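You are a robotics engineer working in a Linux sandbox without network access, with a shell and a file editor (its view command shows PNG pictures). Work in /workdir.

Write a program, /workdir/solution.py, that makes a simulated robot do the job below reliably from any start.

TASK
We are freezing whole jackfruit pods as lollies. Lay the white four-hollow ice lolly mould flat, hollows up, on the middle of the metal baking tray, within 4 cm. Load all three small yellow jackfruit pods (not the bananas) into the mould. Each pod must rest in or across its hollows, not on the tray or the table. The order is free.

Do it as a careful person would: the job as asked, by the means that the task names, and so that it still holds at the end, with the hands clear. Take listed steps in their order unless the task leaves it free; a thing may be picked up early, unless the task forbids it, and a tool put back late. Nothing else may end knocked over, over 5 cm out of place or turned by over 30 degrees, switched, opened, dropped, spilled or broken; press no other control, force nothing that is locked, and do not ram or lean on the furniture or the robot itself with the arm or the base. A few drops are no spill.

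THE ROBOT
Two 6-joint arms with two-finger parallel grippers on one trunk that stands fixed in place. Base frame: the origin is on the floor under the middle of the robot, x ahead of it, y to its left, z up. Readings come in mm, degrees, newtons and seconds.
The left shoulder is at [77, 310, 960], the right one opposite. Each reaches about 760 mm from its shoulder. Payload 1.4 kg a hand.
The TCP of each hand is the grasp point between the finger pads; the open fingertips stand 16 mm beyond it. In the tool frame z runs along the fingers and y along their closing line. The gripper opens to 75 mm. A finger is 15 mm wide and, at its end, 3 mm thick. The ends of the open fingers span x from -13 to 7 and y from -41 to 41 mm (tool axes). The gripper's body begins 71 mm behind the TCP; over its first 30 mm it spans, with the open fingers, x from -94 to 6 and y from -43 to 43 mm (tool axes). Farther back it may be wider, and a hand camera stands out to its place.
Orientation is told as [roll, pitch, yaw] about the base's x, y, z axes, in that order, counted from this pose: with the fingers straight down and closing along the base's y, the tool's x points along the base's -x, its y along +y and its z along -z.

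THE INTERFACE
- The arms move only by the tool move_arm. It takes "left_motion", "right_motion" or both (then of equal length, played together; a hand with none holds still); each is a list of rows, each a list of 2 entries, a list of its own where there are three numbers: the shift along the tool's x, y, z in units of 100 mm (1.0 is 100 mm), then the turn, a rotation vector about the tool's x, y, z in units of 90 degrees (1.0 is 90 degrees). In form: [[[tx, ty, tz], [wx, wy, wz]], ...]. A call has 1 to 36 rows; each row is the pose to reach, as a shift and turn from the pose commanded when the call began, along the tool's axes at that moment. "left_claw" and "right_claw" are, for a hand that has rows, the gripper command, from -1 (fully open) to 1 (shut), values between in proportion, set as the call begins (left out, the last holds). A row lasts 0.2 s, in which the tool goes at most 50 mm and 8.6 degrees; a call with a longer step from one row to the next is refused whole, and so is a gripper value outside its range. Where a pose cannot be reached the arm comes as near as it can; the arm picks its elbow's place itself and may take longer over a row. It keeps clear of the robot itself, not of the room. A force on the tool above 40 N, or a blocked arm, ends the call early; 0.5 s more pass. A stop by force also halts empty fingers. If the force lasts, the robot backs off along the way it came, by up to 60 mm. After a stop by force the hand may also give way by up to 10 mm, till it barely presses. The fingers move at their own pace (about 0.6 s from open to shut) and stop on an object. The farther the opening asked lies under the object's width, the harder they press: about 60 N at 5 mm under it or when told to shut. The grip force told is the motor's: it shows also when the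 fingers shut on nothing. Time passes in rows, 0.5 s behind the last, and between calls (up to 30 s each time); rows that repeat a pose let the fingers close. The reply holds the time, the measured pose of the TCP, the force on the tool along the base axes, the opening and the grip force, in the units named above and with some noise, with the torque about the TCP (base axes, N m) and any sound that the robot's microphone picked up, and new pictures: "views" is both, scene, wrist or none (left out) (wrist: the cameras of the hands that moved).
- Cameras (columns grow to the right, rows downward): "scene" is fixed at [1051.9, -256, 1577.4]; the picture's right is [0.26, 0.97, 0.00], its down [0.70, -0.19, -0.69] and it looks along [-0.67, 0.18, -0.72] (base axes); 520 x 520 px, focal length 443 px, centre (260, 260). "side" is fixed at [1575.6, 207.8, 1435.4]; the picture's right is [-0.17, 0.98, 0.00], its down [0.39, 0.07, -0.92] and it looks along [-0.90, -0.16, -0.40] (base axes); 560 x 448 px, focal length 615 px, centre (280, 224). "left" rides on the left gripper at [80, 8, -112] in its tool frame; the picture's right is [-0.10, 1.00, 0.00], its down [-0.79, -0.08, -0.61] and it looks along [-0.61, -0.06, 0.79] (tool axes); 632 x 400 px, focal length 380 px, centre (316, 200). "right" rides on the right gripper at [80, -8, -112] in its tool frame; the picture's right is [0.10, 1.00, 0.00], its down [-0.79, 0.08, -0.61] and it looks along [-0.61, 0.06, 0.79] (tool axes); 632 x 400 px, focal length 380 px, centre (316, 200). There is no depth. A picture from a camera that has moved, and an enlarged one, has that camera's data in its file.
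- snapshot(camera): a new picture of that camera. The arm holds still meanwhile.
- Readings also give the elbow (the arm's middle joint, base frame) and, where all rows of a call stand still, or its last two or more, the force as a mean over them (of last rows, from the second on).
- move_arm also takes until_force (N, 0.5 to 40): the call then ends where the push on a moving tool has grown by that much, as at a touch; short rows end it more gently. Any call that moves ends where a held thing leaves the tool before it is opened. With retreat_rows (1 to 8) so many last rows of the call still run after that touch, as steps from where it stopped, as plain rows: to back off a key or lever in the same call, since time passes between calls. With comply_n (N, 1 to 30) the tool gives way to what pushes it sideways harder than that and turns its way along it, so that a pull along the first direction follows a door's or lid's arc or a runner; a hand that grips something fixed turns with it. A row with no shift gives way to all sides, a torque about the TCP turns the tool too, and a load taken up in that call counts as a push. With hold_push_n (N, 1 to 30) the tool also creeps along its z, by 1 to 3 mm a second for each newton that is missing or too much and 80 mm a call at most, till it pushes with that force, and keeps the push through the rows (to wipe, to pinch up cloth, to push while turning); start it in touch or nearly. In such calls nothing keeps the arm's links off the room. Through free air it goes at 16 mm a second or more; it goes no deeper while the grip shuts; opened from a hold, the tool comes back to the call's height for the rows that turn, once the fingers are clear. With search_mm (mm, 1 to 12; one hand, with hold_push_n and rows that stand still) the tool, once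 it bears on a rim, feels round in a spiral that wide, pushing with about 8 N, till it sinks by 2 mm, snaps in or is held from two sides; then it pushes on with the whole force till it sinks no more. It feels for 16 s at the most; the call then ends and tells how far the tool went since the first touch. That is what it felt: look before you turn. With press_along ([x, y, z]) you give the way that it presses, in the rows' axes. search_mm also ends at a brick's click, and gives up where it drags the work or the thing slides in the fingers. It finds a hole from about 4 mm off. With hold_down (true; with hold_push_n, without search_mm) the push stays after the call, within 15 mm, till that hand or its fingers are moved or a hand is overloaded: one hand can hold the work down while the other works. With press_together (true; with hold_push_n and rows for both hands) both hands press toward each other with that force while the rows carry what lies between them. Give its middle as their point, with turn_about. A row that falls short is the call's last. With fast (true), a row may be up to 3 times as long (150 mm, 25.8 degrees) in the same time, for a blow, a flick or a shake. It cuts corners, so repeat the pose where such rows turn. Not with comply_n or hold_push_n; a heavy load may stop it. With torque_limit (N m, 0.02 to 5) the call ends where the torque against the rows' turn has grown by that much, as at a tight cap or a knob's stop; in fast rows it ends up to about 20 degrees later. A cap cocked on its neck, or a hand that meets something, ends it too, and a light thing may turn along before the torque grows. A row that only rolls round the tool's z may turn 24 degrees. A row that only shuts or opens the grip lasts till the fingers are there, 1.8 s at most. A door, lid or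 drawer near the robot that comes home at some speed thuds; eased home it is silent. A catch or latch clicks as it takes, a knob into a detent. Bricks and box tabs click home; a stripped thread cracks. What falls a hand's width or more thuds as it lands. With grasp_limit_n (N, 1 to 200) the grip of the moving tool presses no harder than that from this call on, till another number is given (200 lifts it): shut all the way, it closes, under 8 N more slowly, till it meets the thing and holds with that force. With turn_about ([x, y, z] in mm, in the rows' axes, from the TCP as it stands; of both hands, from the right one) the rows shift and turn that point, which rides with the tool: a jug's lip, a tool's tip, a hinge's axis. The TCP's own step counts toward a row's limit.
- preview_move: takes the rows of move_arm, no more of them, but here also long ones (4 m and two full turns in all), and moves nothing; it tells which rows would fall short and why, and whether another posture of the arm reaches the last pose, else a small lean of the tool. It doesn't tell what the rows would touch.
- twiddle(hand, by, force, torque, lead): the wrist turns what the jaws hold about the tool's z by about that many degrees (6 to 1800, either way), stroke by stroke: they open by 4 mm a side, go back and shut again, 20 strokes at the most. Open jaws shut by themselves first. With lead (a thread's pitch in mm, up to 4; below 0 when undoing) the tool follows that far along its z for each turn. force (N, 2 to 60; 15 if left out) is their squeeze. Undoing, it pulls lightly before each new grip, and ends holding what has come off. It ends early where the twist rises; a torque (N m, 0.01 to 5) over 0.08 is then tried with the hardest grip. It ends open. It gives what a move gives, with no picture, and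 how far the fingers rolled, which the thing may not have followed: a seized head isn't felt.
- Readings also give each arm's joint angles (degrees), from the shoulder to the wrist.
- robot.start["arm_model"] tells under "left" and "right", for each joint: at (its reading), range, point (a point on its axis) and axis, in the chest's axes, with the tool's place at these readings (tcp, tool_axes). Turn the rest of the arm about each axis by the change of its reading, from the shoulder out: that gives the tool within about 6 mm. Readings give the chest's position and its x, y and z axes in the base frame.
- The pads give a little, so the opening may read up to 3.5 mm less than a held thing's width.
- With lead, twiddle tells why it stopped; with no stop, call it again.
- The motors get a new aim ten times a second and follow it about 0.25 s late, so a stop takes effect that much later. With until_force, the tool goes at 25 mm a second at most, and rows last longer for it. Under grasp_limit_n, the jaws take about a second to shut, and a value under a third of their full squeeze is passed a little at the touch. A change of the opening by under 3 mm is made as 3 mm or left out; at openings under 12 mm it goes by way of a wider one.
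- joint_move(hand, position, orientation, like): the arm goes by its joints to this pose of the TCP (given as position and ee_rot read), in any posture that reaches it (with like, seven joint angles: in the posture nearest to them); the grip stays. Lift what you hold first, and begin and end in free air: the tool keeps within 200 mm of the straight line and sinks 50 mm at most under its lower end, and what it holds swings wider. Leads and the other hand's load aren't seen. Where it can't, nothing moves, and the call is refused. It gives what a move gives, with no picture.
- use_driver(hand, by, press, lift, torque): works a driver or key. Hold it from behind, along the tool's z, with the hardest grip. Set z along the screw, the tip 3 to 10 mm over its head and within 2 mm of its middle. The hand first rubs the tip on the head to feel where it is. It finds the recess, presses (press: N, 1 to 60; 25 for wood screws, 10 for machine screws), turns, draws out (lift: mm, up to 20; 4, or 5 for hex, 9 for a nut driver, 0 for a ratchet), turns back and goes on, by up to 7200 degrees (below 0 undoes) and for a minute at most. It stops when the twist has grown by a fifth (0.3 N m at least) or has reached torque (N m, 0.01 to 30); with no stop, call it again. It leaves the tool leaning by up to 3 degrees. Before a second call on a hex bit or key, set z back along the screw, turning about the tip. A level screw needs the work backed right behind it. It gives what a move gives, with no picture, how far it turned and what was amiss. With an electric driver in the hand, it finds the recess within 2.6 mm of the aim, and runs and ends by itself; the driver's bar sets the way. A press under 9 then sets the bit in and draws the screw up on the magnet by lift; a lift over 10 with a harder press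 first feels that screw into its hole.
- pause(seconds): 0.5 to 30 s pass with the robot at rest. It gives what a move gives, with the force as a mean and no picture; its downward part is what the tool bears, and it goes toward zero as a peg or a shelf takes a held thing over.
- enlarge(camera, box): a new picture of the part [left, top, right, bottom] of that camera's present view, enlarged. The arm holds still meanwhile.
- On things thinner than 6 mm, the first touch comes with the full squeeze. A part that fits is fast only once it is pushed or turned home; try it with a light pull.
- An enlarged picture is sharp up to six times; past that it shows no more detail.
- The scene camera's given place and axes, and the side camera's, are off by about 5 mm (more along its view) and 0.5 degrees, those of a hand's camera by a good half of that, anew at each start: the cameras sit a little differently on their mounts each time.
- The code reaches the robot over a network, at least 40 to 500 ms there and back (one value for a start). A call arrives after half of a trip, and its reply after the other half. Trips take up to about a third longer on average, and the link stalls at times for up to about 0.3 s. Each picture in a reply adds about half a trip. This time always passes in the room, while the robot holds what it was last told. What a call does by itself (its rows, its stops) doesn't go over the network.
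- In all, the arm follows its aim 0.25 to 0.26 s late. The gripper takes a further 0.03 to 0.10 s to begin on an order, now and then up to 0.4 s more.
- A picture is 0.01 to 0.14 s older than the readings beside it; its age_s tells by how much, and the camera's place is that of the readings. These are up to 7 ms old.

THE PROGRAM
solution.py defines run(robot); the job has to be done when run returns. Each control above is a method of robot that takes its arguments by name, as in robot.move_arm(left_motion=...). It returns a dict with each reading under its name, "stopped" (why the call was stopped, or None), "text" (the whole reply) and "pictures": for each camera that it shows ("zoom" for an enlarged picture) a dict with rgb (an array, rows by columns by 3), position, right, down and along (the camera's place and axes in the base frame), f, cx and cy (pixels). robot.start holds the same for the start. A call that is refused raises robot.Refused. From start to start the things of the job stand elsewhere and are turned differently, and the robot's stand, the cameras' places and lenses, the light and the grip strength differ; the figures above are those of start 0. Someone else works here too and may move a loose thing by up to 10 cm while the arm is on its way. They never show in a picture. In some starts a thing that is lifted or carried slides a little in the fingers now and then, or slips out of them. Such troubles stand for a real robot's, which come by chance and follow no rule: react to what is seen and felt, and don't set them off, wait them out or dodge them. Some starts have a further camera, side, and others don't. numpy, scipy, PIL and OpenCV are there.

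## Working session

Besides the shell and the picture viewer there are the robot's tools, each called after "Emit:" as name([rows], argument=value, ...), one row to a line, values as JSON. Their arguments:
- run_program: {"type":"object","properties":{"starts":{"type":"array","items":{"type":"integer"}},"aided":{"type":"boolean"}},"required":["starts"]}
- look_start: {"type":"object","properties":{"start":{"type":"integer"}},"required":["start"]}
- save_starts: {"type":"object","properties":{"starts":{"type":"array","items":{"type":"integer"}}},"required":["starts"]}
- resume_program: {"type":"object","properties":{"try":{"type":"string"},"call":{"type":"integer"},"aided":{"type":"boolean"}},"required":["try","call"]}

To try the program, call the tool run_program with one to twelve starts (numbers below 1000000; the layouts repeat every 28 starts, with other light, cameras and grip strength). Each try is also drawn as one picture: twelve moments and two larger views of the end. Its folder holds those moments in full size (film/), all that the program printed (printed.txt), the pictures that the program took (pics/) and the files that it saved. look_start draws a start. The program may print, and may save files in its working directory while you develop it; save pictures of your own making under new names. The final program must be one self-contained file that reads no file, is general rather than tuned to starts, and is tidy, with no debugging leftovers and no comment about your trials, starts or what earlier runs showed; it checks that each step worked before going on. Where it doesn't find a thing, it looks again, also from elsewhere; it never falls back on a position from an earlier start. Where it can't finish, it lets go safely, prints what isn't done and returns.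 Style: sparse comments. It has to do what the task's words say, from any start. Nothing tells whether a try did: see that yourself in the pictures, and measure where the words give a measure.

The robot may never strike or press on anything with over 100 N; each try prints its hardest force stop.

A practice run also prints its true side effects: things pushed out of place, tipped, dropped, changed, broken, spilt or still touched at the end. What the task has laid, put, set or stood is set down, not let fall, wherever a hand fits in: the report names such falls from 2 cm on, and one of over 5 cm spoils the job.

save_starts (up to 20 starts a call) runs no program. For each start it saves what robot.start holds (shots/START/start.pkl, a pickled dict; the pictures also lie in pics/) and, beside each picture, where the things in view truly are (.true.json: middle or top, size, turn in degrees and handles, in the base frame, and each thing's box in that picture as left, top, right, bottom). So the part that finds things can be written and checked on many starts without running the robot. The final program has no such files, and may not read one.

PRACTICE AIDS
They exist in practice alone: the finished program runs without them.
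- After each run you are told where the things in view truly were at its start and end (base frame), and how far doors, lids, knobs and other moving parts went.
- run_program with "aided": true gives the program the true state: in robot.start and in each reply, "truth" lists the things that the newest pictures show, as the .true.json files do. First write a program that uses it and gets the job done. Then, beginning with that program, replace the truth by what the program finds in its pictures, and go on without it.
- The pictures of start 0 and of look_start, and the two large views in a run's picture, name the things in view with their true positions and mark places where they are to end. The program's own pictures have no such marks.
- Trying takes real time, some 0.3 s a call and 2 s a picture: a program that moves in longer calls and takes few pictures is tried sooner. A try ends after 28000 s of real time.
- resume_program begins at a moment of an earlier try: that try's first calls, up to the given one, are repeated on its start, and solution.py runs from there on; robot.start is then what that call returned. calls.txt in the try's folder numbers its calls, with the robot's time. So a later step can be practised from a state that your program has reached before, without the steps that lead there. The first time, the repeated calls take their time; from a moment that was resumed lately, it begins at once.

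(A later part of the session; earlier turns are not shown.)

```bash
cd /workdir && wc -l src/*.py && cat src/e_plan.py
```

```text
  115 src/a_head.py
  197 src/b_view.py
  111 src/c_find.py
  239 src/d_arm.py
  233 src/e_plan.py
  326 src/f_job.py
 1221 total


# ---------------------------------------------------------------- planning

MOULD_BOX = Pose(np.array([-MOULD_TABS / 2, 0.0, 0.0])), MOULD_HALF + [MOULD_TABS / 2, 0]


def footprint(mould):
    return (mould @ MOULD_BOX[0])(grid(MOULD_BOX[1], 9))


def beyond(pose, half, points, radius=0.0):
    """How far the points lie outside a box with rounded corners, seen from above; below 0 they are inside."""
    d = abs(pose.inverse()(points)[..., :2]) - half + radius
    return np.linalg.norm(np.maximum(d, 0), axis=-1) + np.minimum(d.max(-1), 0) - radius


@dataclass
class Table:
    """What lies where: the tray at its rim, the mould at its top, pods at their middles."""
    tray: Pose
    mould: Pose
    loose: list
    loaded: list  # in the mould's frame
    camera: str = ""  # the one that saw both the tray and the mould

    def shifted(self, by):
        loose = [pod.shifted(by) for pod in self.loose]
        return replace(self, tray=self.tray.shifted(by), mould=self.mould.shifted(by), loose=loose)

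    def without(self, pod):
        return replace(self, loose=[other for other in self.loose if other is not pod])

    def ground(self, points, margin=0.0):
        tray = np.interp(beyond(self.tray, TRAY_FLOOR_HALF, points) + margin, (0, 11), (TRAY_FLOOR, TRAY_RIM))
        return TABLE_Z + tray * (beyond(self.tray, TRAY_HALF, points, 20) < margin)

    def height(self, points, margin, with_mould=True):
        """The highest thing within margin of each point."""
        z, pods = self.ground(points, margin), list(self.loose)
        if with_mould:
            z = np.maximum(z, self.mould.p[2] * (beyond(self.mould @ MOULD_BOX[0], MOULD_BOX[1], points) < margin))
            pods += [(self.mould @ pod).shifted(15 * UP) for pod in self.loaded
                     if abs(pod.p[1] - HOLLOW_Y).min() > 15 or abs(wrap(pod.yaw, 180)) > 45]
        for pod in pods:
            z = np.maximum(z, (pod.p[2] + POD_HALF[2]) * (beyond(pod, POD_HALF[:2], points, POD_HALF[1]) < margin))
        return z

    def room(self, tool, opening, with_mould=True, margin=3.0):
        """Whether the fingers and the camera stay off everything."""
        finger = np.array([(x, y + opening / 2, z) for z, front, thick in ((16, -7, 3), (4, -17, 5), (-10, -29, 8))
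                           for x in (front, 6.5) for y in (0, thick)])
        points = np.r_[tool(np.r_[finger, finger * [1, -1, 1]]), tool(CAMERA) + grid((20, 20), 3) - 22 * UP]
        return (points[:, 2] > self.height(points, margin, with_mould)).all()

    def level_under_mould(self):
        """The height of what the mould lies on, unless that is uneven."""
        ground = self.ground(footprint(self.mould), -4)
        return ground[0] if np.ptp(ground) == 0 else None

    def off_middle(self):
        return np.linalg.norm((self.mould(MOULD_MIDDLES) - self.tray.p)[:, :2], axis=1).max()

    def mould_laid(self):
        """An empty mould has to lie nearer, as loading may nudge it."""
        return self.off_middle() < CENTRED - 4 * (not self.loaded) and self.level_under_mould() is not None

    def gap(self):
        """The narrowest gap between the mould and a loose pod."""
        ends = np.array([-1, 1])[:, None] * [POD_HALF[0] - POD_HALF[1], 0, 0]
        gaps = [beyond(self.mould @ MOULD_BOX[0], MOULD_BOX[1], pod(ends)).min() for pod in self.loose]
        return min(gaps, default=np.inf) - POD_HALF[1]

    def misfit(self):
        """What speaks against the mould's place: it is off the middle, or leaves no room to take a pod."""
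        if self.level_under_mould() != TABLE_Z + TRAY_FLOOR:
            return np.inf
        off = np.linalg.norm((self.mould(MOULD_MIDDLES.mean(0)) - self.tray.p)[:2])
        return (3 * off if self.off_middle() < CENTRED - 6 else 150 + 0.2 * off) + 5 * max(0, 22 - self.gap())

    def empty_hollows(self):
        return [y for y in HOLLOW_Y if all(abs(pod.p[1] - y) > 42 for pod in self.loaded)]


@dataclass
class Plan:
    cost: float
    hand: Hand
    thing: Pose
    grasp: Pose
    opening: float
    release: Pose
    hollow: bool = False  # the release is over a hollow of the mould
    failed: tuple = ()  # yaws of the grasps that were tried on this pod before


def cheapest(plans):
    return min(filter(None, plans), key=lambda plan: plan.cost, default=None)


def lean_cost(lean):
    """Leaning gives reach, but the hand's camera sees less and less."""
    return lean + 3 * max(0, lean - 36)


def tips_at(point, yaw, lean):
    """The tool's pose with the fingertips over this point and their lowest corner at its height."""
    R = tool_axes(yaw, lean)
    return Pose(point - R @ TIP + UP * FINGER[2, 0] * np.sin(np.radians(lean)), R)


def mould_goals(table):
    """Free places for the mould on the tray's floor with their costs, the best first."""
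    heading = table.mould.yaw - wrap(table.mould.yaw - table.tray.yaw, 180)
    offsets = (-42, -33, -24, -18, -12, -8, -4, 0, 4, 8, 12, 18, 24, 33, 42)
    goals = []
    for dx, dy, twist in product(offsets, offsets, (0, -6, 6)):
        goal = Pose.flat(*table.tray([dx, dy, 0])[:2], TABLE_Z + TRAY_FLOOR + MOULD_HEIGHT, heading + twist)
        goal = goal @ Pose(-MOULD_MIDDLES.mean(0))
        laid = replace(table, mould=goal)
        if table.ground(footprint(goal), 7).max() == TABLE_Z + TRAY_FLOOR and laid.gap() > 4:
            goals.append((laid.misfit() + 2 * abs(twist), goal))
    return sorted(goals, key=lambda goal: goal[0])


def mould_grips(table, hand):
    """Ways to pinch a wall between empty hollows: cost, the tool in the mould's frame and the opening."""
    blocked = [y for y in HOLLOW_Y if y not in table.empty_hollows()]
    walls = [wall for wall in WALL_Y if all(abs(wall - y) > 40 for y in blocked)]
    for lean, wall, yaw in product(LEANS, walls, (0, 180)):
        cost = 1.5 * lean_cost(max(lean, 12)) + wall ** 2 / 300 + 0.1 * abs(lean - 12)
        for cramp, opening, depth in ((0, 48, 16), (10, 34, 16), (40, 34, 9)):
            grip = tips_at(np.array([-15.0, wall, -depth]), yaw, lean)
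            if hand.reaches(table.mould @ grip) and table.room(table.mould @ grip, opening, False):
                yield cost + cramp, grip, opening
                break


def plan_mould(table, hand):
    """Lay the mould on the tray's middle, or as near to that as the hand reaches."""
    misfit = table.misfit()
    goals = [(cost, goal) for cost, goal in mould_goals(table) if cost < misfit - 15]
    plan = None
    for effort, grip, opening in mould_grips(table, hand):
        for cost, goal in goals:
            if plan and cost + effort >= plan.cost:
                break
            if hand.reaches(goal @ grip) and table.room(goal @ grip, 30, False):
                plan = Plan(cost + effort, hand, table.mould, table.mould @ grip, opening, goal @ grip)
    return plan


def pod_grasps(table, hand, pod, failed):
    """Ways to take a pod by its sides or by its ends; one that may graze something or has failed costs more."""
    for twist, flip, lean in product((0, -18, 18, 90, -72, 72), (0, 180), LEANS):
        grasp = tips_at(pod.p + UP * (POD_TIPS - POD_HALF[2]), pod.yaw + twist + flip, lean)
        by_ends = abs(twist) > 45
        openings = (FULL_OPENING, 68) if by_ends else (62, 55, 48)
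        for (cramp, margin), opening in product(((0, 3), (35, 0), (90, -4), (160, -8)), openings):
            if hand.reaches(grasp) and table.room(grasp, opening, margin=margin):
                cost = 0.5 * lean_cost(lean) + abs(wrap(twist, 90)) + 50 * by_ends + 2 * (openings[0] - opening)
                cost += sum(max(0, 35 - abs(wrap(grasp.yaw - yaw, 180))) for yaw in failed)
                yield cost + cramp, by_ends, lean, grasp, opening
                break


def hollow_cost(table, pod, y):
    """A middle hollow leaves an end wall free to pinch, and no pod should be carried over a loaded one."""
    def on_the_way(places):
        return sum((place - y) * (table.mould.inverse()(pod.p)[1] - y) > 0 for place in places)

    to_come = on_the_way(table.mould.inverse()(other.p)[1] for other in table.loose)
    passed = on_the_way(other.p[1] for other in table.loaded) + max(0, to_come - on_the_way(table.empty_hollows()))
    return 10 * (abs(y) > HOLLOW_PITCH) + 30 * passed


def pod_releases(table, hand, pod, spot):
    """Ways to put a pod on the spot, or else into or across an empty hollow."""
    if spot:
        goals = [(0, spot.shifted(UP * (POD_TIPS - POD_HALF[2])))]
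    else:
        goals = []
        for y in table.empty_hollows():
            cost = hollow_cost(table, pod, y)
            goals += [(cost + abs(skew), table.mould @ Pose.flat(-10 if skew else -3, y, -3.5, skew))
                      for skew in (0, -12, 12)]
            goals.append((cost + 60, table.mould @ Pose.flat(-10, y, 3, 90)))
    for (cost, goal), twist, lean in product(goals, (0, 90, 180, 270), LEANS):
        release, by_ends = tips_at(goal.p, goal.yaw + twist, lean), twist % 180 == 90
        if hand.reaches(release) and table.room(release, 72 if by_ends else 48, with_mould=bool(spot)):
            yield cost + lean_cost(lean), by_ends, lean, release


def plan_pod(table, hand, pod, failed=(), spot=None):
    rest = table.without(pod)
    grasps = list(pod_grasps(rest, hand, pod, failed))
    releases = list(pod_releases(rest, hand, pod, spot)) if grasps else []
    distance = 0.25 * np.linalg.norm(pod.p - table.mould.p)
    plans = [Plan(distance + a[0] + b[0] + 0.4 * abs(a[2] - b[2]), hand, pod, a[3], a[4], b[3], not spot, failed)
             for a, b in product(grasps, releases) if a[1] == b[1] and abs(a[2] - b[2]) <= 18]
    for plan in sorted(plans, key=lambda plan: plan.cost):
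        halfway = from_rotvec(rotvec(plan.release.R @ plan.grasp.R.T) / 2) @ plan.grasp.R
        if hand.reaches(Pose((plan.grasp.p + plan.release.p) / 2, halfway), 0):
            return plan
    return None


def plan_handover(table, hand, other, pod, failed):
    """Put a pod where the other hand can load it from. Between the pod and the tray there is surely table."""
    rest, plans = table.without(pod), []
    for share, twist in product(np.arange(0, 1, 0.15), (0, -30, 30)):
        x, y, _ = pod.p + share * (table.tray.p - pod.p)
        spot = Pose.flat(x, y, 0, np.degrees(np.arctan2(y - other.reach.base[1], x - other.reach.base[0])) + twist)
        under = rest.height(spot(grid(POD_HALF, 5)), 12)
        if np.ptp(under) == 0 and under[0] <= TABLE_Z + TRAY_FLOOR:
            spot.p[2] = under[0] + POD_HALF[2]
            second = plan_pod(replace(rest, loose=rest.loose + [spot]), other, spot)
            first = second and plan_pod(table, hand, pod, failed, spot)
            plans.append(first and replace(first, cost=first.cost + 2 * second.cost))
    return cheapest(plans)


def viewpoint(hand, point, yaw, least_lean):
    """A pose within reach from which the hand's camera has the point in clear view."""
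    radial = np.degrees(np.arctan2(*(point - hand.reach.base)[1::-1]))
    for heading, distance in ((yaw, 220), (radial, 220), (radial, 320)):
        for lean in range(least_lean, 43, 6):
            R = tool_axes(heading, lean)
            place = point - R @ (CAMERA + distance * np.array([-0.485, 0, 0.875]))
            tool = Pose(np.r_[place[:2], max(place[2], CLEAR_Z)], R)
            if hand.reaches(tool, 8):
                return tool
    raise Setback(f"the {hand.name} hand cannot get a look")
```

```bash
cd /workdir && cat src/f_job.py
```

```text
# ---------------------------------------------------------------- the job

def sort_pods(view, pods, tray, mould):
    """Split the pods of a view into the loose ones and those in the mould."""
    loose, loaded = [], []
    for pod in pods:
        in_mould = mould.inverse() @ at_height(view, pod, mould.p[2] - 6)
        if abs(in_mould.p[0]) < 38 and abs(in_mould.p[1]) < 110:
            loaded.append(in_mould)
        else:
            on_tray = beyond(tray, TRAY_HALF, pod.p) < 0
            loose.append(at_height(view, pod, TABLE_Z + TRAY_FLOOR * on_tray + POD_HALF[2]))
    return loose, loaded


class Job:
    def __init__(self, robot):
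        self.robot = robot
        self.hands = [Hand(robot, name) for name in HANDS]
        pictures = robot.start["pictures"]
        self.fixed = {name: View.of(pictures[name]) for name in sorted(pictures) if name not in HANDS}
        self.tried = []

    # ---- looking

    def enlarged(self, camera, points):
        view = self.fixed[camera]
        size = np.array(view.rgb.shape[1::-1])
        pixels = view.project(points)
        low = np.clip(pixels.min(0), 0, size - 60)
        box = np.r_[low, np.clip(pixels.max(0), low + 60, size)].astype(int).tolist()
        return View.of(self.robot.enlarge(camera=camera, box=box)["pictures"]["zoom"])

    def views(self):
        """The fixed cameras' views and then, while more are asked for, the hands' from high over the table."""
        for camera in self.fixed:
            yield camera, View.of(self.robot.snapshot(camera=camera)["pictures"][camera])
        for hand in self.hands:
            for y, lean in product((360, 120), (3, 16, 30)):
                hand.go(Pose(np.array([370.0, y * hand.side, 1020.0]), tool_axes(0, lean)))
                yield hand.name, hand.look()
            hand.park()

    def spot_tray(self, camera, view):
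        fit = find_tray(view.greys_only(), WORK_MIDDLE, WORK_HALF, range(-90, 90, 3), 3.0)
        close = self.enlarged(camera, fit.pose(grid(TRAY_HALF + 80, 2))) if camera in self.fixed else view
        fit = find_tray(close, fit.pose.p, 80, fit.pose.yaw + np.arange(-8, 9, 2), 2.0)
        return fit.pose if fit.agree > 0.45 and fit.seen > 0.45 else None

    def spot_mould(self, camera, view, tray):
        """The mould, if it shows, and the closest view of it."""
        fit = find_mould(view, TABLE_Z + MOULD_HEIGHT, WORK_MIDDLE, WORK_HALF, range(0, 360, 5), 3.0)
        z = TABLE_Z + MOULD_HEIGHT + TRAY_FLOOR * bool(tray and beyond(tray, TRAY_HALF, fit.pose.p) < 0)
        if camera in self.fixed:
            close = self.enlarged(camera, fit.pose(grid(MOULD_HALF + 75, 2)))
            fit = find_mould(close, z, fit.pose.p, 70, fit.pose.yaw + np.r_[-6:7:3, 174:187:3], 2.0)
            found = fit.agree > 0.45 and fit.seen > 0.35
        else:
            close, fit = view, find_mould_closely(view, at_height(view, fit.pose, z), view.camera.p)
            found = fit.agree > 0.7 and fit.seen > 0.6
        return at_height(close, fit.pose, z) if found else None, close

    def survey(self):
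        """Find the things with the hands out of the way, from as many sides as it takes."""
        for hand in self.hands:
            hand.park()
        tray, mould, paired, loose, loaded, unsorted = None, None, "", [], [], []
        for camera, view in self.views():
            own_tray = None if paired else self.spot_tray(camera, view)
            own_mould, close = self.spot_mould(camera, view, own_tray or tray)
            if own_tray and own_mould:
                tray, mould, paired = own_tray, own_mould, camera
            tray, mould = tray or own_tray, mould or own_mould
            unsorted.append((view, close, own_mould))
            while tray and mould and unsorted:
                view, close, own_mould = unsorted.pop(0)
                pods = find_pods(view, TABLE_Z + POD_HALF[2], WORK_MIDDLE, WORK_HALF)
                loose = loose or sort_pods(view, pods, tray, own_mould or mould)[0]
                if own_mould:
                    pods = find_pods(close, own_mould.p[2] - 6, own_mould.p, 160)
                    loaded = max(loaded, sort_pods(close, pods, tray, own_mould)[1], key=len)
            if paired and (loose or len(loaded) >= PODS):
                break
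        for hand in self.hands:
            hand.park()
        if not (tray and mould):
            raise Setback("the tray or the mould is not to be seen")
        return Table(tray, mould, loose, loaded, paired)

    def see_mould(self, hand, expected, within, view=None):
        if expected.inverse()(hand.pose(CAMERA))[2] < 19:  # its top would show edge-on
            return expected
        fit = find_mould_closely(view or hand.look(), expected, hand.pose.p)
        if fit.agree < 0.5 or fit.seen < 0.2:
            raise Setback("the mould is not in the hand's view")
        corners = grid(MOULD_HALF / 2, 2)
        if np.linalg.norm(fit.pose(corners) - expected(corners), axis=1).max() > within:
            raise Setback("the mould is not where it was")
        return fit.pose

    def see_lying_mould(self, hand, table, within, view=None):
        """The mould as the hand sees it. Where it lies level, that also shows the hand's own errors."""
        seen = self.see_mould(hand, table.mould, within, view)
        relative, level = hand.pose.inverse() @ seen, table.level_under_mould()
        if level is not None:
            hand.learn(seen, level + MOULD_HEIGHT, table.mould.yaw)
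        return hand.pose @ relative

    def sight_mould(self, hand, table, yaw):
        """The table, brought into line with what this hand sees of the mould and its load."""
        hand.go(viewpoint(hand, table.mould.p, yaw, 12))
        picture = self.robot.snapshot(camera=hand.name)["pictures"][hand.name]
        hand.find_fingers(picture)
        mould = self.see_lying_mould(hand, table, np.inf, hand.view(picture))
        offset = (mould.p - table.mould.p) * [1, 1, 0]
        moved = np.linalg.norm(offset) > 55  # more than the cameras can disagree
        table = replace(table if moved else table.shifted(offset), mould=mould)
        view = hand.view(picture)
        _, loaded = sort_pods(view, find_pods(view, mould.p[2] - 6, mould.p, 160, False), table.tray, mould)
        return replace(table, loaded=max(loaded, table.loaded, key=len))

    def see_pods(self, hand, expected, within):
        """The pod that is expected, and its neighbours."""
        pods = find_pods(hand.look(), expected.p[2], expected.p, 120, False)
        pods.sort(key=lambda pod: np.linalg.norm(pod.p - expected.p))
        if not pods or np.linalg.norm(pods[0].p - expected.p) > within:
            raise Setback("the pod is not where it was")
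        return pods

    def see_tray_under(self, table, mould):
        """The surveyed tray, or its new place if it has clearly moved, measured against the mould held over it."""
        if table.camera not in self.fixed:
            return None
        view = self.enlarged(table.camera, table.tray(grid(TRAY_HALF + 110, 2)))
        fit = find_tray(view, table.tray.p, 120, table.tray.yaw + np.arange(-20, 21, 2), 2.0)
        tray = fit.pose if fit.score > fit_tray(view, table.tray).score + 0.08 else table.tray
        held = find_mould(view.greys_only(), mould.p[2], mould.p, 46, mould.yaw + np.arange(-6, 7, 3), 2.0)
        return tray.shifted(mould.p - held.pose.p) if held.agree > 0.45 and held.seen > 0.35 else None

    # ---- handling

    def set_down(self, hand, place):
        """Lower what is held till it bears on its support, and let go."""
        hand.go(place.shifted(-UP), 3, 3.5, pace=12)
        hand.open(hand.held + 14)
        hand.rise(CLEAR_Z)

    def take_mould(self, table, plan):
        """Pinch the mould and lift it; return the table, the mould's goal and the hand's pose in the mould's frame."""
        hand = plan.hand
        table = self.sight_mould(hand, table, plan.grasp.yaw)
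        plan = plan_mould(table, hand)
        if not plan:
            raise Setback("the mould is out of reach")
        grip = table.mould.inverse() @ plan.grasp
        hand.hover(plan.grasp.shifted(32 * UP), plan.opening)
        mould = self.see_lying_mould(hand, table, 15)
        hand.hover((mould @ grip).shifted(32 * UP))
        hand.must_go(mould @ grip, 2, 2.5, pace=12)
        mould = self.see_mould(hand, mould, 10)
        hand.grip(MOULD_GRIP, 3, 28)
        goal, grip = plan.release @ grip.inverse(), mould.inverse() @ hand.pose
        hand.must_go(hand.pose.shifted(max(CARRIED_MOULD - mould.p[2], 20) * UP), 8, pace=15)
        grip = Pose(grip.p, turn("x", -DROOP * grip.p[1] / WALL_Y[-1]) @ grip.R)
        return table, goal, self.see_mould(hand, hand.pose @ grip.inverse(), 30).inverse() @ hand.pose

    def carry_mould(self, hand, goal, grip):
        """Carry the mould level to over the goal, and see how it sits in the fingers then."""
        mould = hand.pose @ grip.inverse()
        level = Pose.flat(*mould.p[:2], CARRIED_MOULD, mould.yaw) @ grip
        hand.steer(Pose(hand.command.p, level.R @ hand.pose.R.T @ hand.command.R))
        hand.carry(goal @ grip, lambda place: level.p[2])
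        return self.see_mould(hand, hand.pose @ grip.inverse(), 40).inverse() @ hand.pose

    def lay_mould(self, surveyed, plan):
        hand = plan.hand
        table, goal, grip = self.take_mould(surveyed, plan)
        grip = self.carry_mould(hand, goal, grip)
        if np.linalg.norm(goal.p - table.mould.p) > 120:  # over a long way the hand's errors change
            mould = hand.pose @ grip.inverse()
            table = replace(table, tray=self.see_tray_under(surveyed, mould) or table.tray, mould=mould)
            goal = next((goal for _, goal in mould_goals(table) if hand.reaches(goal @ grip, 10)), None)
            if goal is None:
                raise Setback("no place on the tray is within reach")
            grip = self.carry_mould(hand, goal, grip)
        self.set_down(hand, goal @ grip)

    def straddle(self, hand, pod, grasp, opening):
        """Aim from above and lower the open fingers beside the pod; return the pod and the grasp as aimed."""
        hand.hover(grasp.shifted(34 * UP), opening)
        by = self.see_pods(hand, pod, 15)[0].p - pod.p
        hand.hover(grasp.shifted(by + 34 * UP))
        hand.go(grasp.shifted(by), 2, 2.5, pace=12)
        return pod.shifted(by), grasp.shifted(by)

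    def take_pod(self, table, plan):
        """Grip the pod; return the table without it, the plan and how far the pod hangs under the TCP."""
        hand, pod = plan.hand, plan.thing
        hand.go(viewpoint(hand, pod.p, plan.grasp.yaw, 0))
        seen, *others = self.see_pods(hand, pod, 60)
        near = [other for other in others if np.linalg.norm(other.p - seen.p) < 70]
        far = [other for other in table.loose if np.linalg.norm(other.p - pod.p) > 70]
        table = replace(table, loose=[seen] + near + far)
        if plan.hollow:
            plan = plan_pod(table, hand, seen, plan.failed)
        else:
            plan = plan_handover(table, hand, self.hands[1 - self.hands.index(hand)], seen, plan.failed)
        if not plan:
            raise Setback("the pod is out of reach")
        self.tried[-1].grasp = plan.grasp
        pod, grasp = self.straddle(hand, seen, plan.grasp, plan.opening)
        felt = hand.touch_down() + POD_TIPS - grasp.p[2]
        if felt > 14:
            raise Setback("the fingers do not get down beside the pod")
        by = min(felt, 4 + grasp.tilt / 10) * UP
        pod, _ = self.straddle(hand, pod.shifted(by), grasp.shifted(by), plan.opening)
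        if not shows_pod(hand.look(), pod):
            raise Setback("the pod is not between the fingers")
        hand.grip(POD_GRIP, 18, plan.opening - 3)
        return table.without(seen), plan, hand.pose.p[2] - min(pod.p[2], seen.p[2]) + POD_HALF[2]

    def lower_into(self, hand, mould, place, deeper):
        """Lower the hand to a place in the mould's frame, aiming anew if a finger comes down on a wall."""
        for _ in range(3):
            target = mould @ place
            hand.hover(target.shifted(22 * UP))
            hand.go(target.shifted(8 * UP), 1.2, 2.5, pace=10)
            hand.go(target.shifted(-deeper * UP), 1.8, 2)
            mould = self.see_mould(hand, mould, 15)
            if hand.pose.p[2] < target.p[2] + max(2.5, 2.5 - deeper):
                break
        return mould

    def drop_in(self, hand, table, release):
        """Let the pod go as deep in the hollow as the fingers fit.

        They open till they bear on its walls, so they ease off before they rise; shutting then shows they are empty.
        """
        hand.hover(release.shifted(22 * UP))
        place, mould = table.mould.inverse() @ release, self.see_lying_mould(hand, table, 20)
        for deeper in (np.clip(2 * (35 - hand.held), 0, 4), -2, -6):
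            mould = self.lower_into(hand, mould, place, deeper)
            hand.open(hand.held + 8)
            hand.open(hand.opening - 5)
            hand.rise(hand.pose.p[2] + 25)
            if hand.empty():
                return
        raise Setback("the pod does not leave the fingers")

    def move_pod(self, table, plan):
        hand = plan.hand
        if plan.hollow:
            pod = table.loose.index(plan.thing)
            table = self.sight_mould(hand, table, plan.release.yaw)
            plan = replace(plan, thing=table.loose[pod])
        table, plan, hang = self.take_pod(table, plan)
        hand.carry(plan.release, lambda place: table.height(place, POD_HALF[0] + STAGE) + CLEARANCE + hang)
        if plan.hollow:
            self.drop_in(hand, table, plan.release)
        else:
            self.set_down(hand, plan.release)

    def let_go(self, hand):
        """After a setback: put back whatever is held where it was taken from."""
        for _ in range(3):
            try:
                if hand.held:
                    hand.carry(hand.taken_at, lambda place: hand.taken_at.p[2] + 40)
                    self.set_down(hand, hand.taken_at)
                hand.park()
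                return
            except (Setback, self.robot.Refused) as trouble:
                print(f"While letting go: {trouble}")
        hand.open(FULL_OPENING)

    # ---- deciding

    def tried_at(self, thing):
        return [plan for plan in self.tried if np.linalg.norm(plan.thing.p - thing.p) < 25]

    def tries(self, plan):
        return sum(old.hand is plan.hand and old.hollow == plan.hollow for old in self.tried_at(plan.thing))

    def next_step(self, table):
        """The mould first, then a pod, if need be by way of the other hand; what fails again and again waits."""
        movers = self.hands if not table.mould_laid() or table.gap() < 14 else []
        pods = [(pod, [old.grasp.yaw for old in self.tried_at(pod)]) for pod in table.loose if len(table.loaded) < PODS]
        pairs = (self.hands, self.hands[::-1])
        waiting = []
        for plans in ((plan_mould(table, hand) for hand in movers),
                      (plan_pod(table, hand, *pod) for hand, pod in product(self.hands, pods)),
                      (plan_handover(table, *hands, *pod) for hands, pod in product(pairs, pods))):
            plan = cheapest(replace(plan, cost=plan.cost + 25 * self.tries(plan)) for plan in plans if plan)
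            if plan and self.tries(plan) < 3:
                return plan
            waiting.append(plan)
        return min(filter(None, waiting), key=self.tries, default=None)

    def work(self):
        """Survey and take one step at a time; return what is left undone."""
        undone = ["the tray and the mould were not found"]
        for steps_left in range(MOST_STEPS, -1, -1):
            try:
                table = self.survey()
                undone = ["the mould does not lie on the middle of the tray"] * (not table.mould_laid())
                undone += [f"only {len(table.loaded)} of {PODS} pods are in the mould"] * (len(table.loaded) < PODS)
                plan = undone and steps_left and self.next_step(table)
                if not plan:
                    break
                self.tried.append(plan)
                if plan.thing is table.mould:
                    self.lay_mould(table, plan)
                else:
                    self.move_pod(table, plan)
            except (Setback, self.robot.Refused) as trouble:
                print(f"Starting afresh: {trouble}")
                for hand in self.hands:
                    self.let_go(hand)
        return undone


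def run(robot):
    undone = Job(robot).work()
    print("Not done: " + "; ".join(undone) if undone else "Done: the mould is on the tray with all three pods in it.")
```

```bash
cd /workdir && cat src/a_head.py src/d_arm.py; cat t15.py
```

```text
"""Lay the lolly mould on the middle of the baking tray and load three jackfruit pods into it.

Lengths are in mm, angles in degrees. The fixed cameras find things roughly; every grasp and
every release is aimed with the camera of the hand that makes it.
"""
from dataclasses import dataclass, field, replace
from itertools import product

import cv2
import numpy as np
from scipy.interpolate import splev, splprep
from scipy.ndimage import gaussian_filter1d, map_coordinates
from scipy.optimize import least_squares
from scipy.spatial.transform import Rotation

HANDS = ("left", "right")
TABLE_Z = 800.0
WORK_MIDDLE, WORK_HALF = np.array([560.0, 0.0]), np.array([290.0, 680.0])
UP = np.array([0.0, 0.0, 1.0])
FINGERS_DOWN = np.diag([-1.0, 1.0, -1.0])

TRAY_HALF = np.array([130.0, 180.0])
TRAY_FLOOR_HALF = np.array([112.5, 162.5])
TRAY_RIM, TRAY_FLOOR = 18.0, 4.0

# Mould frame: origin in the middle of the top face, x along the hollows, away from the stick tabs.
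MOULD_HALF = np.array([49.0, 120.3])
MOULD_HEIGHT, MOULD_TABS, HOLLOW_PITCH = 26.0, 36.0, 60.8
MOULD_MIDDLES = np.array([[0.0, 0.0, 0.0], [-49.0, 0.0, 0.0]])  # with or without its tabs, the middle is between
HOLLOW_Y = (np.arange(4) - 1.5) * HOLLOW_PITCH
WALL_Y = np.array([-117.0, -HOLLOW_PITCH, 0.0, HOLLOW_PITCH, 117.0])
HOLLOW_SIDE = [(45.0, 0), (44.6, 3.9), (43.8, 7.9), (42.1, 12.1), (38.5, 16), (32.4, 19.1), (24.5, 20.7),
               (16.4, 21.5), (8.8, 22), (1.3, 22.4), (-6.5, 22.8), (-15, 23), (-24.4, 22.9), (-32.9, 21),
               (-38.5, 17.2), (-41.2, 12.6), (-41.8, 8), (-42, 3.9), (-42, 0)]

POD_HALF = np.array([28.5, 19.0, 10.5])

# A finger's outline as its camera sees it: tool x, distance out from the pad, tool z.
FINGER = np.array([(-50, 1.9, -34.7), (-7.3, 0.1, 14.9), (6.5, 0.1, 16), (6.5, 2.7, 16), (6.3, 7.6, -10.7),
                   (6.7, 24.6, -52)])
TIP = np.array([0.0, 0.0, 16.0])
CAMERA = np.array([80.0, 0.0, -112.0])
FULL_OPENING = 75.0

PARKED = np.array([270.0, 450.0, 980.0])
CLEAR_Z = TABLE_Z + 85
LEANS = range(0, 52, 3)
STAGE, CLEARANCE = 36.0, 12.0  # of a carried thing's way
CARRIED_MOULD = TABLE_Z + TRAY_RIM + CLEARANCE + 2 + MOULD_HEIGHT

PODS = 3
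CENTRED = 37.0  # how far from the tray's middle the mould's may be measured
DROOP = 3.0  # of the mould, held by an end wall
MOULD_GRIP, POD_GRIP = 40.0, 4.0  # newtons
POD_TIPS = 4.5  # how far over a pod's underside the fingertips hold it
MOST_STEPS = 20


# ---------------------------------------------------------------- geometry

def turn(axis, degrees):
    return Rotation.from_euler(axis, degrees, degrees=True).as_matrix()


def rotvec(R):
    return Rotation.from_matrix(R).as_rotvec(degrees=True)


def from_rotvec(w):
    return Rotation.from_rotvec(w, degrees=True).as_matrix()


def wrap(angle, period=360.0):
    return (angle + period / 2) % period - period / 2


def grid(half, n):
    return np.array([(a * half[0], b * half[1], 0) for a, b in product(np.linspace(-1, 1, n), repeat=2)])


def tool_axes(yaw, lean):
    """Fingers down, turned by yaw, their tips leaning forward; the closing line stays level."""
    return turn("z", yaw) @ turn("y", -lean) @ FINGERS_DOWN


@dataclass(eq=False)
class Pose:
    p: np.ndarray
    R: np.ndarray = field(default_factory=lambda: np.eye(3))

    @staticmethod
    def flat(x, y, z, yaw):
        return Pose(np.array([x, y, z], float), turn("z", yaw))

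    def __call__(self, points):
        return np.asarray(points, float) @ self.R.T + self.p

    def __matmul__(self, other):
        return Pose(self(other.p), self.R @ other.R)

    def inverse(self):
        return Pose(-self.R.T @ self.p, self.R.T)

    def shifted(self, by):
        return Pose(self.p + by, self.R)

    @property
    def yaw(self):
        return float(np.degrees(np.arctan2(-self.R[0, 1], self.R[1, 1])))

    @property
    def tilt(self):
        return float(np.degrees(np.arccos(min(1.0, abs(self.R[2, 2])))))


# ---------------------------------------------------------------- arms

class Setback(Exception):
    """A step did not work; the job is looked at afresh."""


class Reach:
    """Closed-form check of how much room an arm's joints have left at a pose."""

    def __init__(self, model, chest):
        base, shoulder, _, elbow, pitch, swing, roll = chest(model["point"])
        tool = chest @ Pose(np.array(model["tcp"], float), np.array(model["tool_axes"], float).T)
        wrist = roll + tool.R[:, 2] * ((swing - roll) @ tool.R[:, 2])
        self.base = np.r_[base[:2], shoulder[2]]
        self.wrist = tool.inverse()(wrist)
        self.links = np.linalg.norm(np.diff([self.base, shoulder, elbow, pitch, wrist], axis=0), axis=1)
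        self.pitch_limit, self.roll_limit = model["range"][4][1], model["range"][6][1]
        self.pitch_zero = self.posture(tool)[1] - model["at"][4]

    def plane(self, tool):
        """The wrist from the arm's base, the way the arm stretches out and the way its neck points."""
        w = tool(self.wrist) - self.base
        out = np.r_[w[:2], 0] / np.hypot(*w[:2])
        return w, out, np.arctan2(tool.R[:, 2] @ out, tool.R[2, 2]) % (2 * np.pi)

    def posture(self, tool):
        hip, upper, fore, neck = self.links
        w, out, pointing = self.plane(tool)
        r, h = w @ out - hip - neck * np.sin(pointing), w[2] - neck * np.cos(pointing)
        d = np.hypot(r, h)
        forearm = np.arctan2(r, h) + np.arccos(np.clip((d * d + fore ** 2 - upper ** 2) / (2 * d * fore), -1, 1))
        swing_axis = out * np.cos(pointing) - UP * np.sin(pointing)
        roll = np.arccos(np.clip(tool.R[:, 0] @ swing_axis, -1, 1))
        return upper + fore - d, np.degrees(pointing - forearm), np.degrees(roll)

    def slack(self, tool):
        """About how many mm are left to the nearest limit."""
        stretch, pitch, roll = self.posture(tool)
        return min(stretch, 3 * (self.pitch_limit - abs(pitch - self.pitch_zero)), 2 * (self.roll_limit - roll))

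    def wrist_motions(self, tool):
        """Shift and turn of the tool for one degree of each of the three wrist joints."""
        w, out, pointing = self.plane(tool)
        neck, side = out * np.sin(pointing) + UP * np.cos(pointing), np.cross(UP, out)
        axes = np.array([side, np.cross(side, neck), tool.R[:, 2]])
        levers = tool.p - self.base - w + np.outer([self.links[3], 0, 0], neck)
        return np.c_[np.cross(np.radians(axes), levers), axes]


class Hand:
    """An arm with its camera. It takes and gives true poses: the readings' errors are learnt by sight."""

    def __init__(self, robot, name):
        self.robot, self.name = robot, name
        start = robot.start
        chest = Pose(np.array(start["chest position"], float), np.array(start["chest axes"], float).T)
        self.reach = Reach(start["arm_model"][name], chest)
        self.side = np.sign(self.reach.base[1])
        self.errors = np.zeros(4)  # of the three wrist joints and of the height
        self.doubt = np.diag([4.0, 4.0, 4.0, 2.0]) ** 2
        self.mount = Fit(Pose(np.zeros(3)), 0.0, 0.0)
        self.note(start)
        self.command = self.read
        self.rising_lag = 11.0  # how far the tool stays under its command when it rises
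        self.held = None  # the width of what the fingers hold
        self.taken_at = None
        self.find_fingers(start["pictures"][name])

    def note(self, reply):
        R = Rotation.from_euler("xyz", reply[self.name + "_ee_rot"], degrees=True).as_matrix()
        self.read = Pose(np.array(reply[self.name + "_position"], float), R @ FINGERS_DOWN)
        self.opening = reply[self.name + "_opening"]

    def error_motions(self, tool):
        motions = self.reach.wrist_motions(tool)
        motions[:, :3] -= self.reach.wrist_motions(Pose(tool.p, FINGERS_DOWN))[:, :3]
        return np.r_[motions, [np.r_[UP, 0, 0, 0]]]

    def corrected(self, read):
        error = self.errors @ self.error_motions(read)
        return Pose(read.p + error[:3], from_rotvec(error[3:]) @ read.R)

    def reading_at(self, tool):
        read = tool
        for _ in range(2 * self.errors.any()):
            read = tool @ self.corrected(read).inverse() @ read
        return read

    def reaches(self, tool, margin=20.0):
        """Whether the tool can get to this pose and be lifted from it."""
        read = self.reading_at(tool)
        return min(self.reach.slack(read), self.reach.slack(read.shifted(35 * UP))) > margin

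    @property
    def pose(self):
        return self.corrected(self.read)

    def learn(self, seen, z, yaw):
        """Correct the errors by a thing that is seen at one pose but known to lie level at this height and yaw."""
        turn_error = rotvec(turn("z", yaw) @ seen.R.T)
        lever = seen.p - self.pose.p
        motions = self.error_motions(self.read)
        rise = motions[:, 2] + np.cross(np.radians(motions[:, 3:]), lever)[:, 2]
        H = np.c_[motions[:, 3:], rise].T
        self.doubt = self.doubt + np.diag([0.6, 0.6, 0.6, 1.0]) ** 2
        noise = np.diag([0.5, 0.5, 1.5 + 0.3 * abs(turn_error[2]), 1.0]) ** 2
        weight, surprise = np.linalg.inv(H @ self.doubt @ H.T + noise), np.r_[turn_error, z - seen.p[2]]
        if surprise @ weight @ surprise < 20:
            gain = self.doubt @ H.T @ weight
            self.errors = self.errors + gain @ surprise
            self.doubt = self.doubt - gain @ H @ self.doubt

    def tool_view(self, picture):
        view = View.of(picture)
        return replace(view, camera=self.read.inverse() @ view.camera)

    def find_fingers(self, picture):
        """The fingers' outline in the picture tells how the camera really sits on its mount."""
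        view = self.tool_view(picture)
        fits = [fit_edges(view, finger_edges(self.opening), Pose(np.array(start, float)), (4, 4, 4, 0.1, 0.1, 0.1),
                          view.camera.p, 12) for start in ((0, 0, 0), (5, 0, -4), (-5, 0, 4))]
        self.mount = best(fits + [self.mount])

    def view(self, picture):
        view = self.tool_view(picture)
        view.camera = self.mount.pose.inverse() @ view.camera
        finger = np.r_[FINGER, [(7, 26, -70), (7, 0, -75), (-94, 0, -70)]] + [0, self.opening / 2, 0]
        body = [(7, -75, -66), (7, 75, -66), (7, 75, -100), (7, -75, -100)]
        for outline in (finger, finger * [1, -1, 1], body):
            cv2.fillPoly(view.clear, [np.rint(view.project(outline)).astype(np.int32)], 0)
        return replace(view, camera=self.pose @ view.camera, clear=cv2.erode(view.clear, np.ones((9, 9))))

    def look(self):
        return self.view(self.robot.snapshot(camera=self.name)["pictures"][self.name])

    def steer(self, command, pace=40.0, opening=None, **options):
        """Lead the commanded pose along a straight line, pace mm a row."""
        step = self.command.inverse() @ command
        w = rotvec(step.R)
        n = int(np.clip(np.ceil(max(np.linalg.norm(step.p) / pace, np.linalg.norm(w) / 8)), 1, 36))
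        options[self.name + "_motion"] = [[(step.p * k / n / 100).tolist(), (w * k / n / 90).tolist()]
                                          for k in [*range(1, n + 1)] + [n] * (opening is not None and n == 1)]
        if opening is not None:
            options[self.name + "_claw"] = 1 - 2 * min(opening, FULL_OPENING) / FULL_OPENING
        reply = self.robot.move_arm(**options)
        self.note(reply)
        self.command = self.read if reply["stopped"] or "out of reach" in reply["text"] else command
        if self.held and (self.opening < 0.5 * self.held or "left the tool" in str(reply["stopped"])):
            self.held = None
            raise Setback(f"the {self.name} hand lost what it held")
        if reply["stopped"]:
            raise Setback(f"the {self.name} arm stopped: {reply['stopped']}")

    def go(self, target, aside=15.0, above=30.0, pace=40.0, opening=None, lag=None):
        """Move to within aside mm of the target and at most above mm over it; tell whether the hand got there.

        The soft joints trail their command, so it is set lag mm above the target and then corrected by the readings.
        """
        goal = self.reading_at(target)
        way = goal.p - self.read.p
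        if lag is None:
            lag = self.rising_lag * (way[2] > -10 or above > 10)
        far = np.linalg.norm(way) > 15 or np.linalg.norm(rotvec(goal.R @ self.read.R.T)) > 6
        if far or opening is not None or self.command.p[2] < min(goal.p[2], self.read.p[2]) - 12:
            self.steer(goal.shifted(lag * UP), pace, opening)
        for _ in range(4):
            miss, w = goal.p - self.read.p, goal.R @ self.read.R.T
            along, across, rise = miss @ turn("z", target.yaw)
            if abs(along) < max(1.5 * aside, 3.5) and abs(across) < aside and -above < rise < 3:
                break
            miss[2] = rise if rise > 0 else 0.8 * rise if above < 10 or -rise > above else 0
            command = Pose(self.command.p + miss, w @ self.command.R)
            if abs(command.p - goal.p).max() > 30 or command.p[2] < goal.p[2] - 20:
                break
            self.steer(command)
        if way[2] > 15:
            self.rising_lag = np.clip(self.command.p[2] - self.read.p[2], 6, 25)
        miss = goal.p - self.read.p
        return np.hypot(*miss[:2]) < 2 * aside + 4 and -above - 3 < miss[2] < 8

    def must_go(self, target, *limits, **options):
        if not self.go(target, *limits, **options):
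            raise Setback(f"the {self.name} hand did not get to its place")

    def hover(self, target, opening=None):
        self.must_go(target, 4, 15, opening=opening)

    def advance(self, target):
        """Take a short step; a hand that then trails far behind is pushing something, and steps back."""
        before, goal = self.command, self.reading_at(target)
        way = (goal.p - self.read.p)[:2]
        self.steer(goal.shifted(UP * (before.p[2] - self.read.p[2])))
        if (self.command.p - self.read.p)[:2] @ way > 14 * np.linalg.norm(way):
            self.steer(before)
            return False
        self.must_go(target, 8, lag=self.command.p[2] - self.read.p[2])
        return True

    def carry(self, target, height):
        """Lift, then go to over the target in short stages, close to height(place) unless something is in the way."""
        for higher in (0, 12, 24):
            self.must_go(Pose(np.r_[self.pose.p[:2], height(self.pose.p) + higher], self.pose.R), 8, pace=15)
            start = self.pose
            way, w = target.p - start.p, rotvec(target.R @ start.R.T)
            shares = np.linspace(0, 1, int(np.hypot(*way[:2]) / STAGE) + 2)[1:, None]
            if all(self.advance(Pose(np.r_[place[:2], height(place) + higher], R @ start.R))
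                   for place, R in zip(start.p + shares * way, from_rotvec(shares * w))):
                return
        raise Setback(f"something is in the {self.name} hand's way")

    def touch_down(self):
        """Sink till the fingertips rest lightly on what is under them, 15 mm at most; return the TCP's height."""
        self.steer(Pose(np.r_[self.command.p[:2], self.read.p[2] - 19], self.command.R), pace=5)
        return self.pose.p[2]

    def grip(self, force, least, most):
        self.steer(self.command, opening=0, grasp_limit_n=force)
        if not least < self.opening < most:
            raise Setback(f"the {self.name} hand's grip missed")
        self.held, self.taken_at = self.opening, self.pose

    def open(self, opening):
        self.held = None
        self.steer(self.command, opening=opening)

    def empty(self):
        self.open(12)
        self.held = self.opening if self.opening > 17 else None
        return not self.held

    def rise(self, z):
        if self.pose.p[2] < z - 5:
            self.go(Pose(np.r_[self.pose.p[:2], z], self.pose.R), 6, pace=20)

    def park(self):
        place = Pose(PARKED * [1, self.side, 1], FINGERS_DOWN)
        if np.linalg.norm(self.pose.p - place.p) > 50:
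            self.rise(CLEAR_Z)
            self.go(place, 30, opening=FULL_OPENING)
import pickle,json,time,sys,numpy as np
from per import *
class FR: pass
def truth(i): return json.load(open(f'shots/{i}/pics/000_scene.true.json'))['things']
def P(p): return f'{np.round(p.p)} y{p.yaw:.0f} l{p.tilt:.0f}'
def play(J,tb):
    J.tried=[]
    for k in range(9):
        if tb.mould_laid() and len(tb.loaded)==3: break
        t0=time.time(); p=J.next_step(tb)
        if not p: break
        J.tried.append(p)
        if p.thing is tb.mould:
            g=tb.mould.inverse()@p.grasp; tb=replace(tb,mould=p.release@g.inverse()); print(f'   M {p.hand.name:5} wall {g.p[1]:.0f} lean {g.tilt:.0f} off {(tb.mould(MOULD_MIDDLES.mean(0))-tb.tray.p)[:2].round()} yaw {tb.mould.yaw:.0f} cost {p.cost:.0f} {time.time()-t0:.1f}s')
        else:
            print(f'   P {p.hand.name:5} {P(p.grasp)} o{p.opening} -> {P(p.release)} {p.hollow} cost {p.cost:.0f} {time.time()-t0:.1f}s'); tb=tb.without(p.thing)
            q=Pose.flat(*p.release(TIP)[:2],810.5,p.thing.yaw+p.release.yaw-p.grasp.yaw)
            if p.hollow: q.p[2]=tb.mould.p[2]-6; tb.loaded=tb.loaded+[tb.mould.inverse()@q]
            else: tb.loose=tb.loose+[q]
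    if len(tb.loaded)<3 or not tb.mould_laid(): print('   FAIL')
def job(i):
    r=FR(); r.start=pickle.load(open(f'shots/{i}/start.pkl','rb')); return Job(r)
if __name__=='__main__':
  seen=set()
  for i in range(28):
    TT=truth(i); T={t['name']:t for t in TT}; x,y=T['baking tray']['centre'][:2]
    if (x,y) in seen: continue
    seen.add((x,y)); print(i,x,y)
    play(job(i),Table(Pose.flat(x,y,818,0),Pose.flat(x+39,y+350,826,0),[Pose.flat(*t['centre'],t['yaw']-8) for t in TT if t['name']=='jackfruit pod'],[]))
```

```bash
cd /workdir && cat runs/023_start258/printed.txt | tail -20; grep -E 'survey|RAISED|SHORT|next_step|BUMP' runs/023_start258/notes.txt | cut -c1-260 | head -30; echo; cat runs/023_start286/printed.txt | tail; grep -E 'survey|RAISED|SHORT|next_step|BUMP' runs/023_start286/notes.txt | cut -c1-260 | head -30; cat dev/log.py dev/resume.py
```

```text
Starting afresh: the mould is not where it was
Not done: the mould does not lie on the middle of the tray; only 0 of 3 pods are in the mould
12 survey ===== off 348.6 loose 3 loaded [] rel [ 22.9 346.3]
13 next_step MOULD left cost 314 grasp [651.6 318.2 825.9] yaw -0.1 tilt 45.0 o48 release [602.8  -9.8 829.9] yaw -0.4 tilt 45.0 False
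24 lay_mould RAISED Setback('the mould is not where it was')
39 survey ===== off 357.7 loose 3 loaded [] rel [107.8 334.8]
40 next_step None

Starting afresh: the left hand lost what it held
Starting afresh: the mould is not where it was
Not done: the mould does not lie on the middle of the tray; only 1 of 3 pods are in the mould
12 survey ===== off 349.7 loose 3 loaded [] rel [ 20.3 347.5]
13 next_step MOULD left cost 317 grasp [652.6 307.7 825.9] yaw 0.4 tilt 45.0 o48 release [597.  -15.9 829.9] yaw 0.2 tilt 45.0 False
35 go RAISED Setback('the left hand lost what it held')
36 lay_mould RAISED Setback('the left hand lost what it held')
50 survey ===== off 348.6 loose 3 loaded [] rel [  3.5 345.2]
51 next_step MOULD left cost 377 grasp [644.2 305.8 825.1] yaw -4.3 tilt 51.0 o48 release [604.8 -15.9 829.1] yaw 0.2 tilt 51.0 False
62 lay_mould RAISED Setback('the mould is not where it was')
77 survey ===== off 405.7 loose 3 loaded [] rel [ 71.  397.4]
78 next_step POD left cost 290 grasp [520.9 104.8 821.5] yaw -12.5 tilt 33.0 o75.0 release [710.5 271.4 844.1] yaw -5.0 tilt 51.0 True
176 survey ===== off 406.4 loose 2 loaded [[5.0, 29.0, 4.0]] rel [ 71.4 398. ]
177 next_step None


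# ---- development footer
import pickle as _pickle, time as _time
np.set_printoptions(suppress=True)
_run = run
_LOG = []
class _Proxy:
    def __init__(s, r): s._r = r; s.start = r.start; s.Refused = r.Refused; _LOG.append(('start', {}, r.start))
    def __getattr__(s, n):
        f = getattr(s._r, n)
        def g(**kw):
            o = f(**kw); _LOG.append((n, kw, o)); return o
        return g
def note(*a): _LOG.append(('note', {}, ' '.join(str(np.round(x, 1)) if isinstance(x, (np.ndarray, float)) else str(x) for x in a)))
def _spy(cls, name, text):
    f = getattr(cls, name)
    def g(self, *a, **k):
        try:
            r = f(self, *a, **k)
        except Exception as e:
            note(name, 'RAISED', repr(e)); raise
        note(name, *text(self, r, *a, **k)); return r
    setattr(cls, name, g)
def _P(p): return f'{np.round(p.p, 1)} yaw {p.yaw:.1f} tilt {p.tilt:.1f}'
_spy(Hand, 'go', lambda s, r, t, *a, **k: (s.name, _P(t), 'miss', s.pose.p - t.p, 'open', s.opening, 'lag', s.command.p[2] - s.read.p[2], '' if r else 'SHORT'))
_spy(Hand, 'open', lambda s, r, o: (s.name, o, s.opening))
_spy(Hand, 'advance', lambda s, r, t: (s.name, 'ok' if r else 'BUMP'))
_spy(Job, 'survey', lambda s, r: ('=====', 'off', float(r.off_middle()), 'loose', len(r.loose), 'loaded', [np.round([*p.p[:2], wrap(p.yaw, 180)]).tolist() for p in r.loaded], 'rel', (r.mould([-18, 0, 0]) - r.tray.p)[:2]))
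for _n in ('lay_mould', 'move_pod'): _spy(Job, _n, lambda *a: ('ok',))
_spy(Hand, 'grip', lambda s, r, *a, **k: (s.name, s.opening))
_spy(Hand, 'empty', lambda s, r: (s.name, r, s.opening))
_spy(Hand, 'touch_down', lambda s, r: (s.name, float(r), 'force', _LOG[-1][2][s.name + '_force']))
_spy(Hand, 'learn', lambda s, r, *a, **k: (s.name, s.errors))
def _wrapf(name, text):
    f = globals()[name]
    def g(*a, **k):
        t = _time.process_time(); r = f(*a, **k); note(name, text(r), f'{_time.process_time() - t:.1f}s'); return r
    globals()[name] = g
for _n in ('find_tray', 'find_mould', 'find_mould_closely'): _wrapf(_n, lambda f: f'{_P(f.pose)} agree {f.agree:.2f} seen {f.seen:.2f}')
_wrapf('shows_pod', str)
_wrapf('find_pods', lambda r: '; '.join(_P(p) for p in r))
_spy(Job, 'next_step', lambda s, r, t: (r and f'{"MOULD" if r.thing is t.mould else "POD"} {r.hand.name} cost {r.cost:.0f} grasp {_P(r.grasp)} o{r.opening} release {_P(r.release)} {r.hollow}',))
def run(robot):
    try:
        _run(_Proxy(robot))
    finally:
        _pickle.dump(_LOG, open('log.pkl', 'wb'))
        open('notes.txt', 'w').write('\n'.join(f'{i} {o}' if n == 'note' else f'{i} [{n}] {o.get("stopped") or ""}' for i, (n, k, o) in enumerate(_LOG) if n != 'move_arm' or o.get('stopped')))

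_run2 = run
def run(robot):
    s = dict(robot.start); s["pictures"] = {}
    for c in ("scene", "side", "left", "right"):
        try: s["pictures"][c] = robot.snapshot(camera=c)["pictures"][c]
        except robot.Refused: pass
    robot.start = s
    _run2(robot)
```

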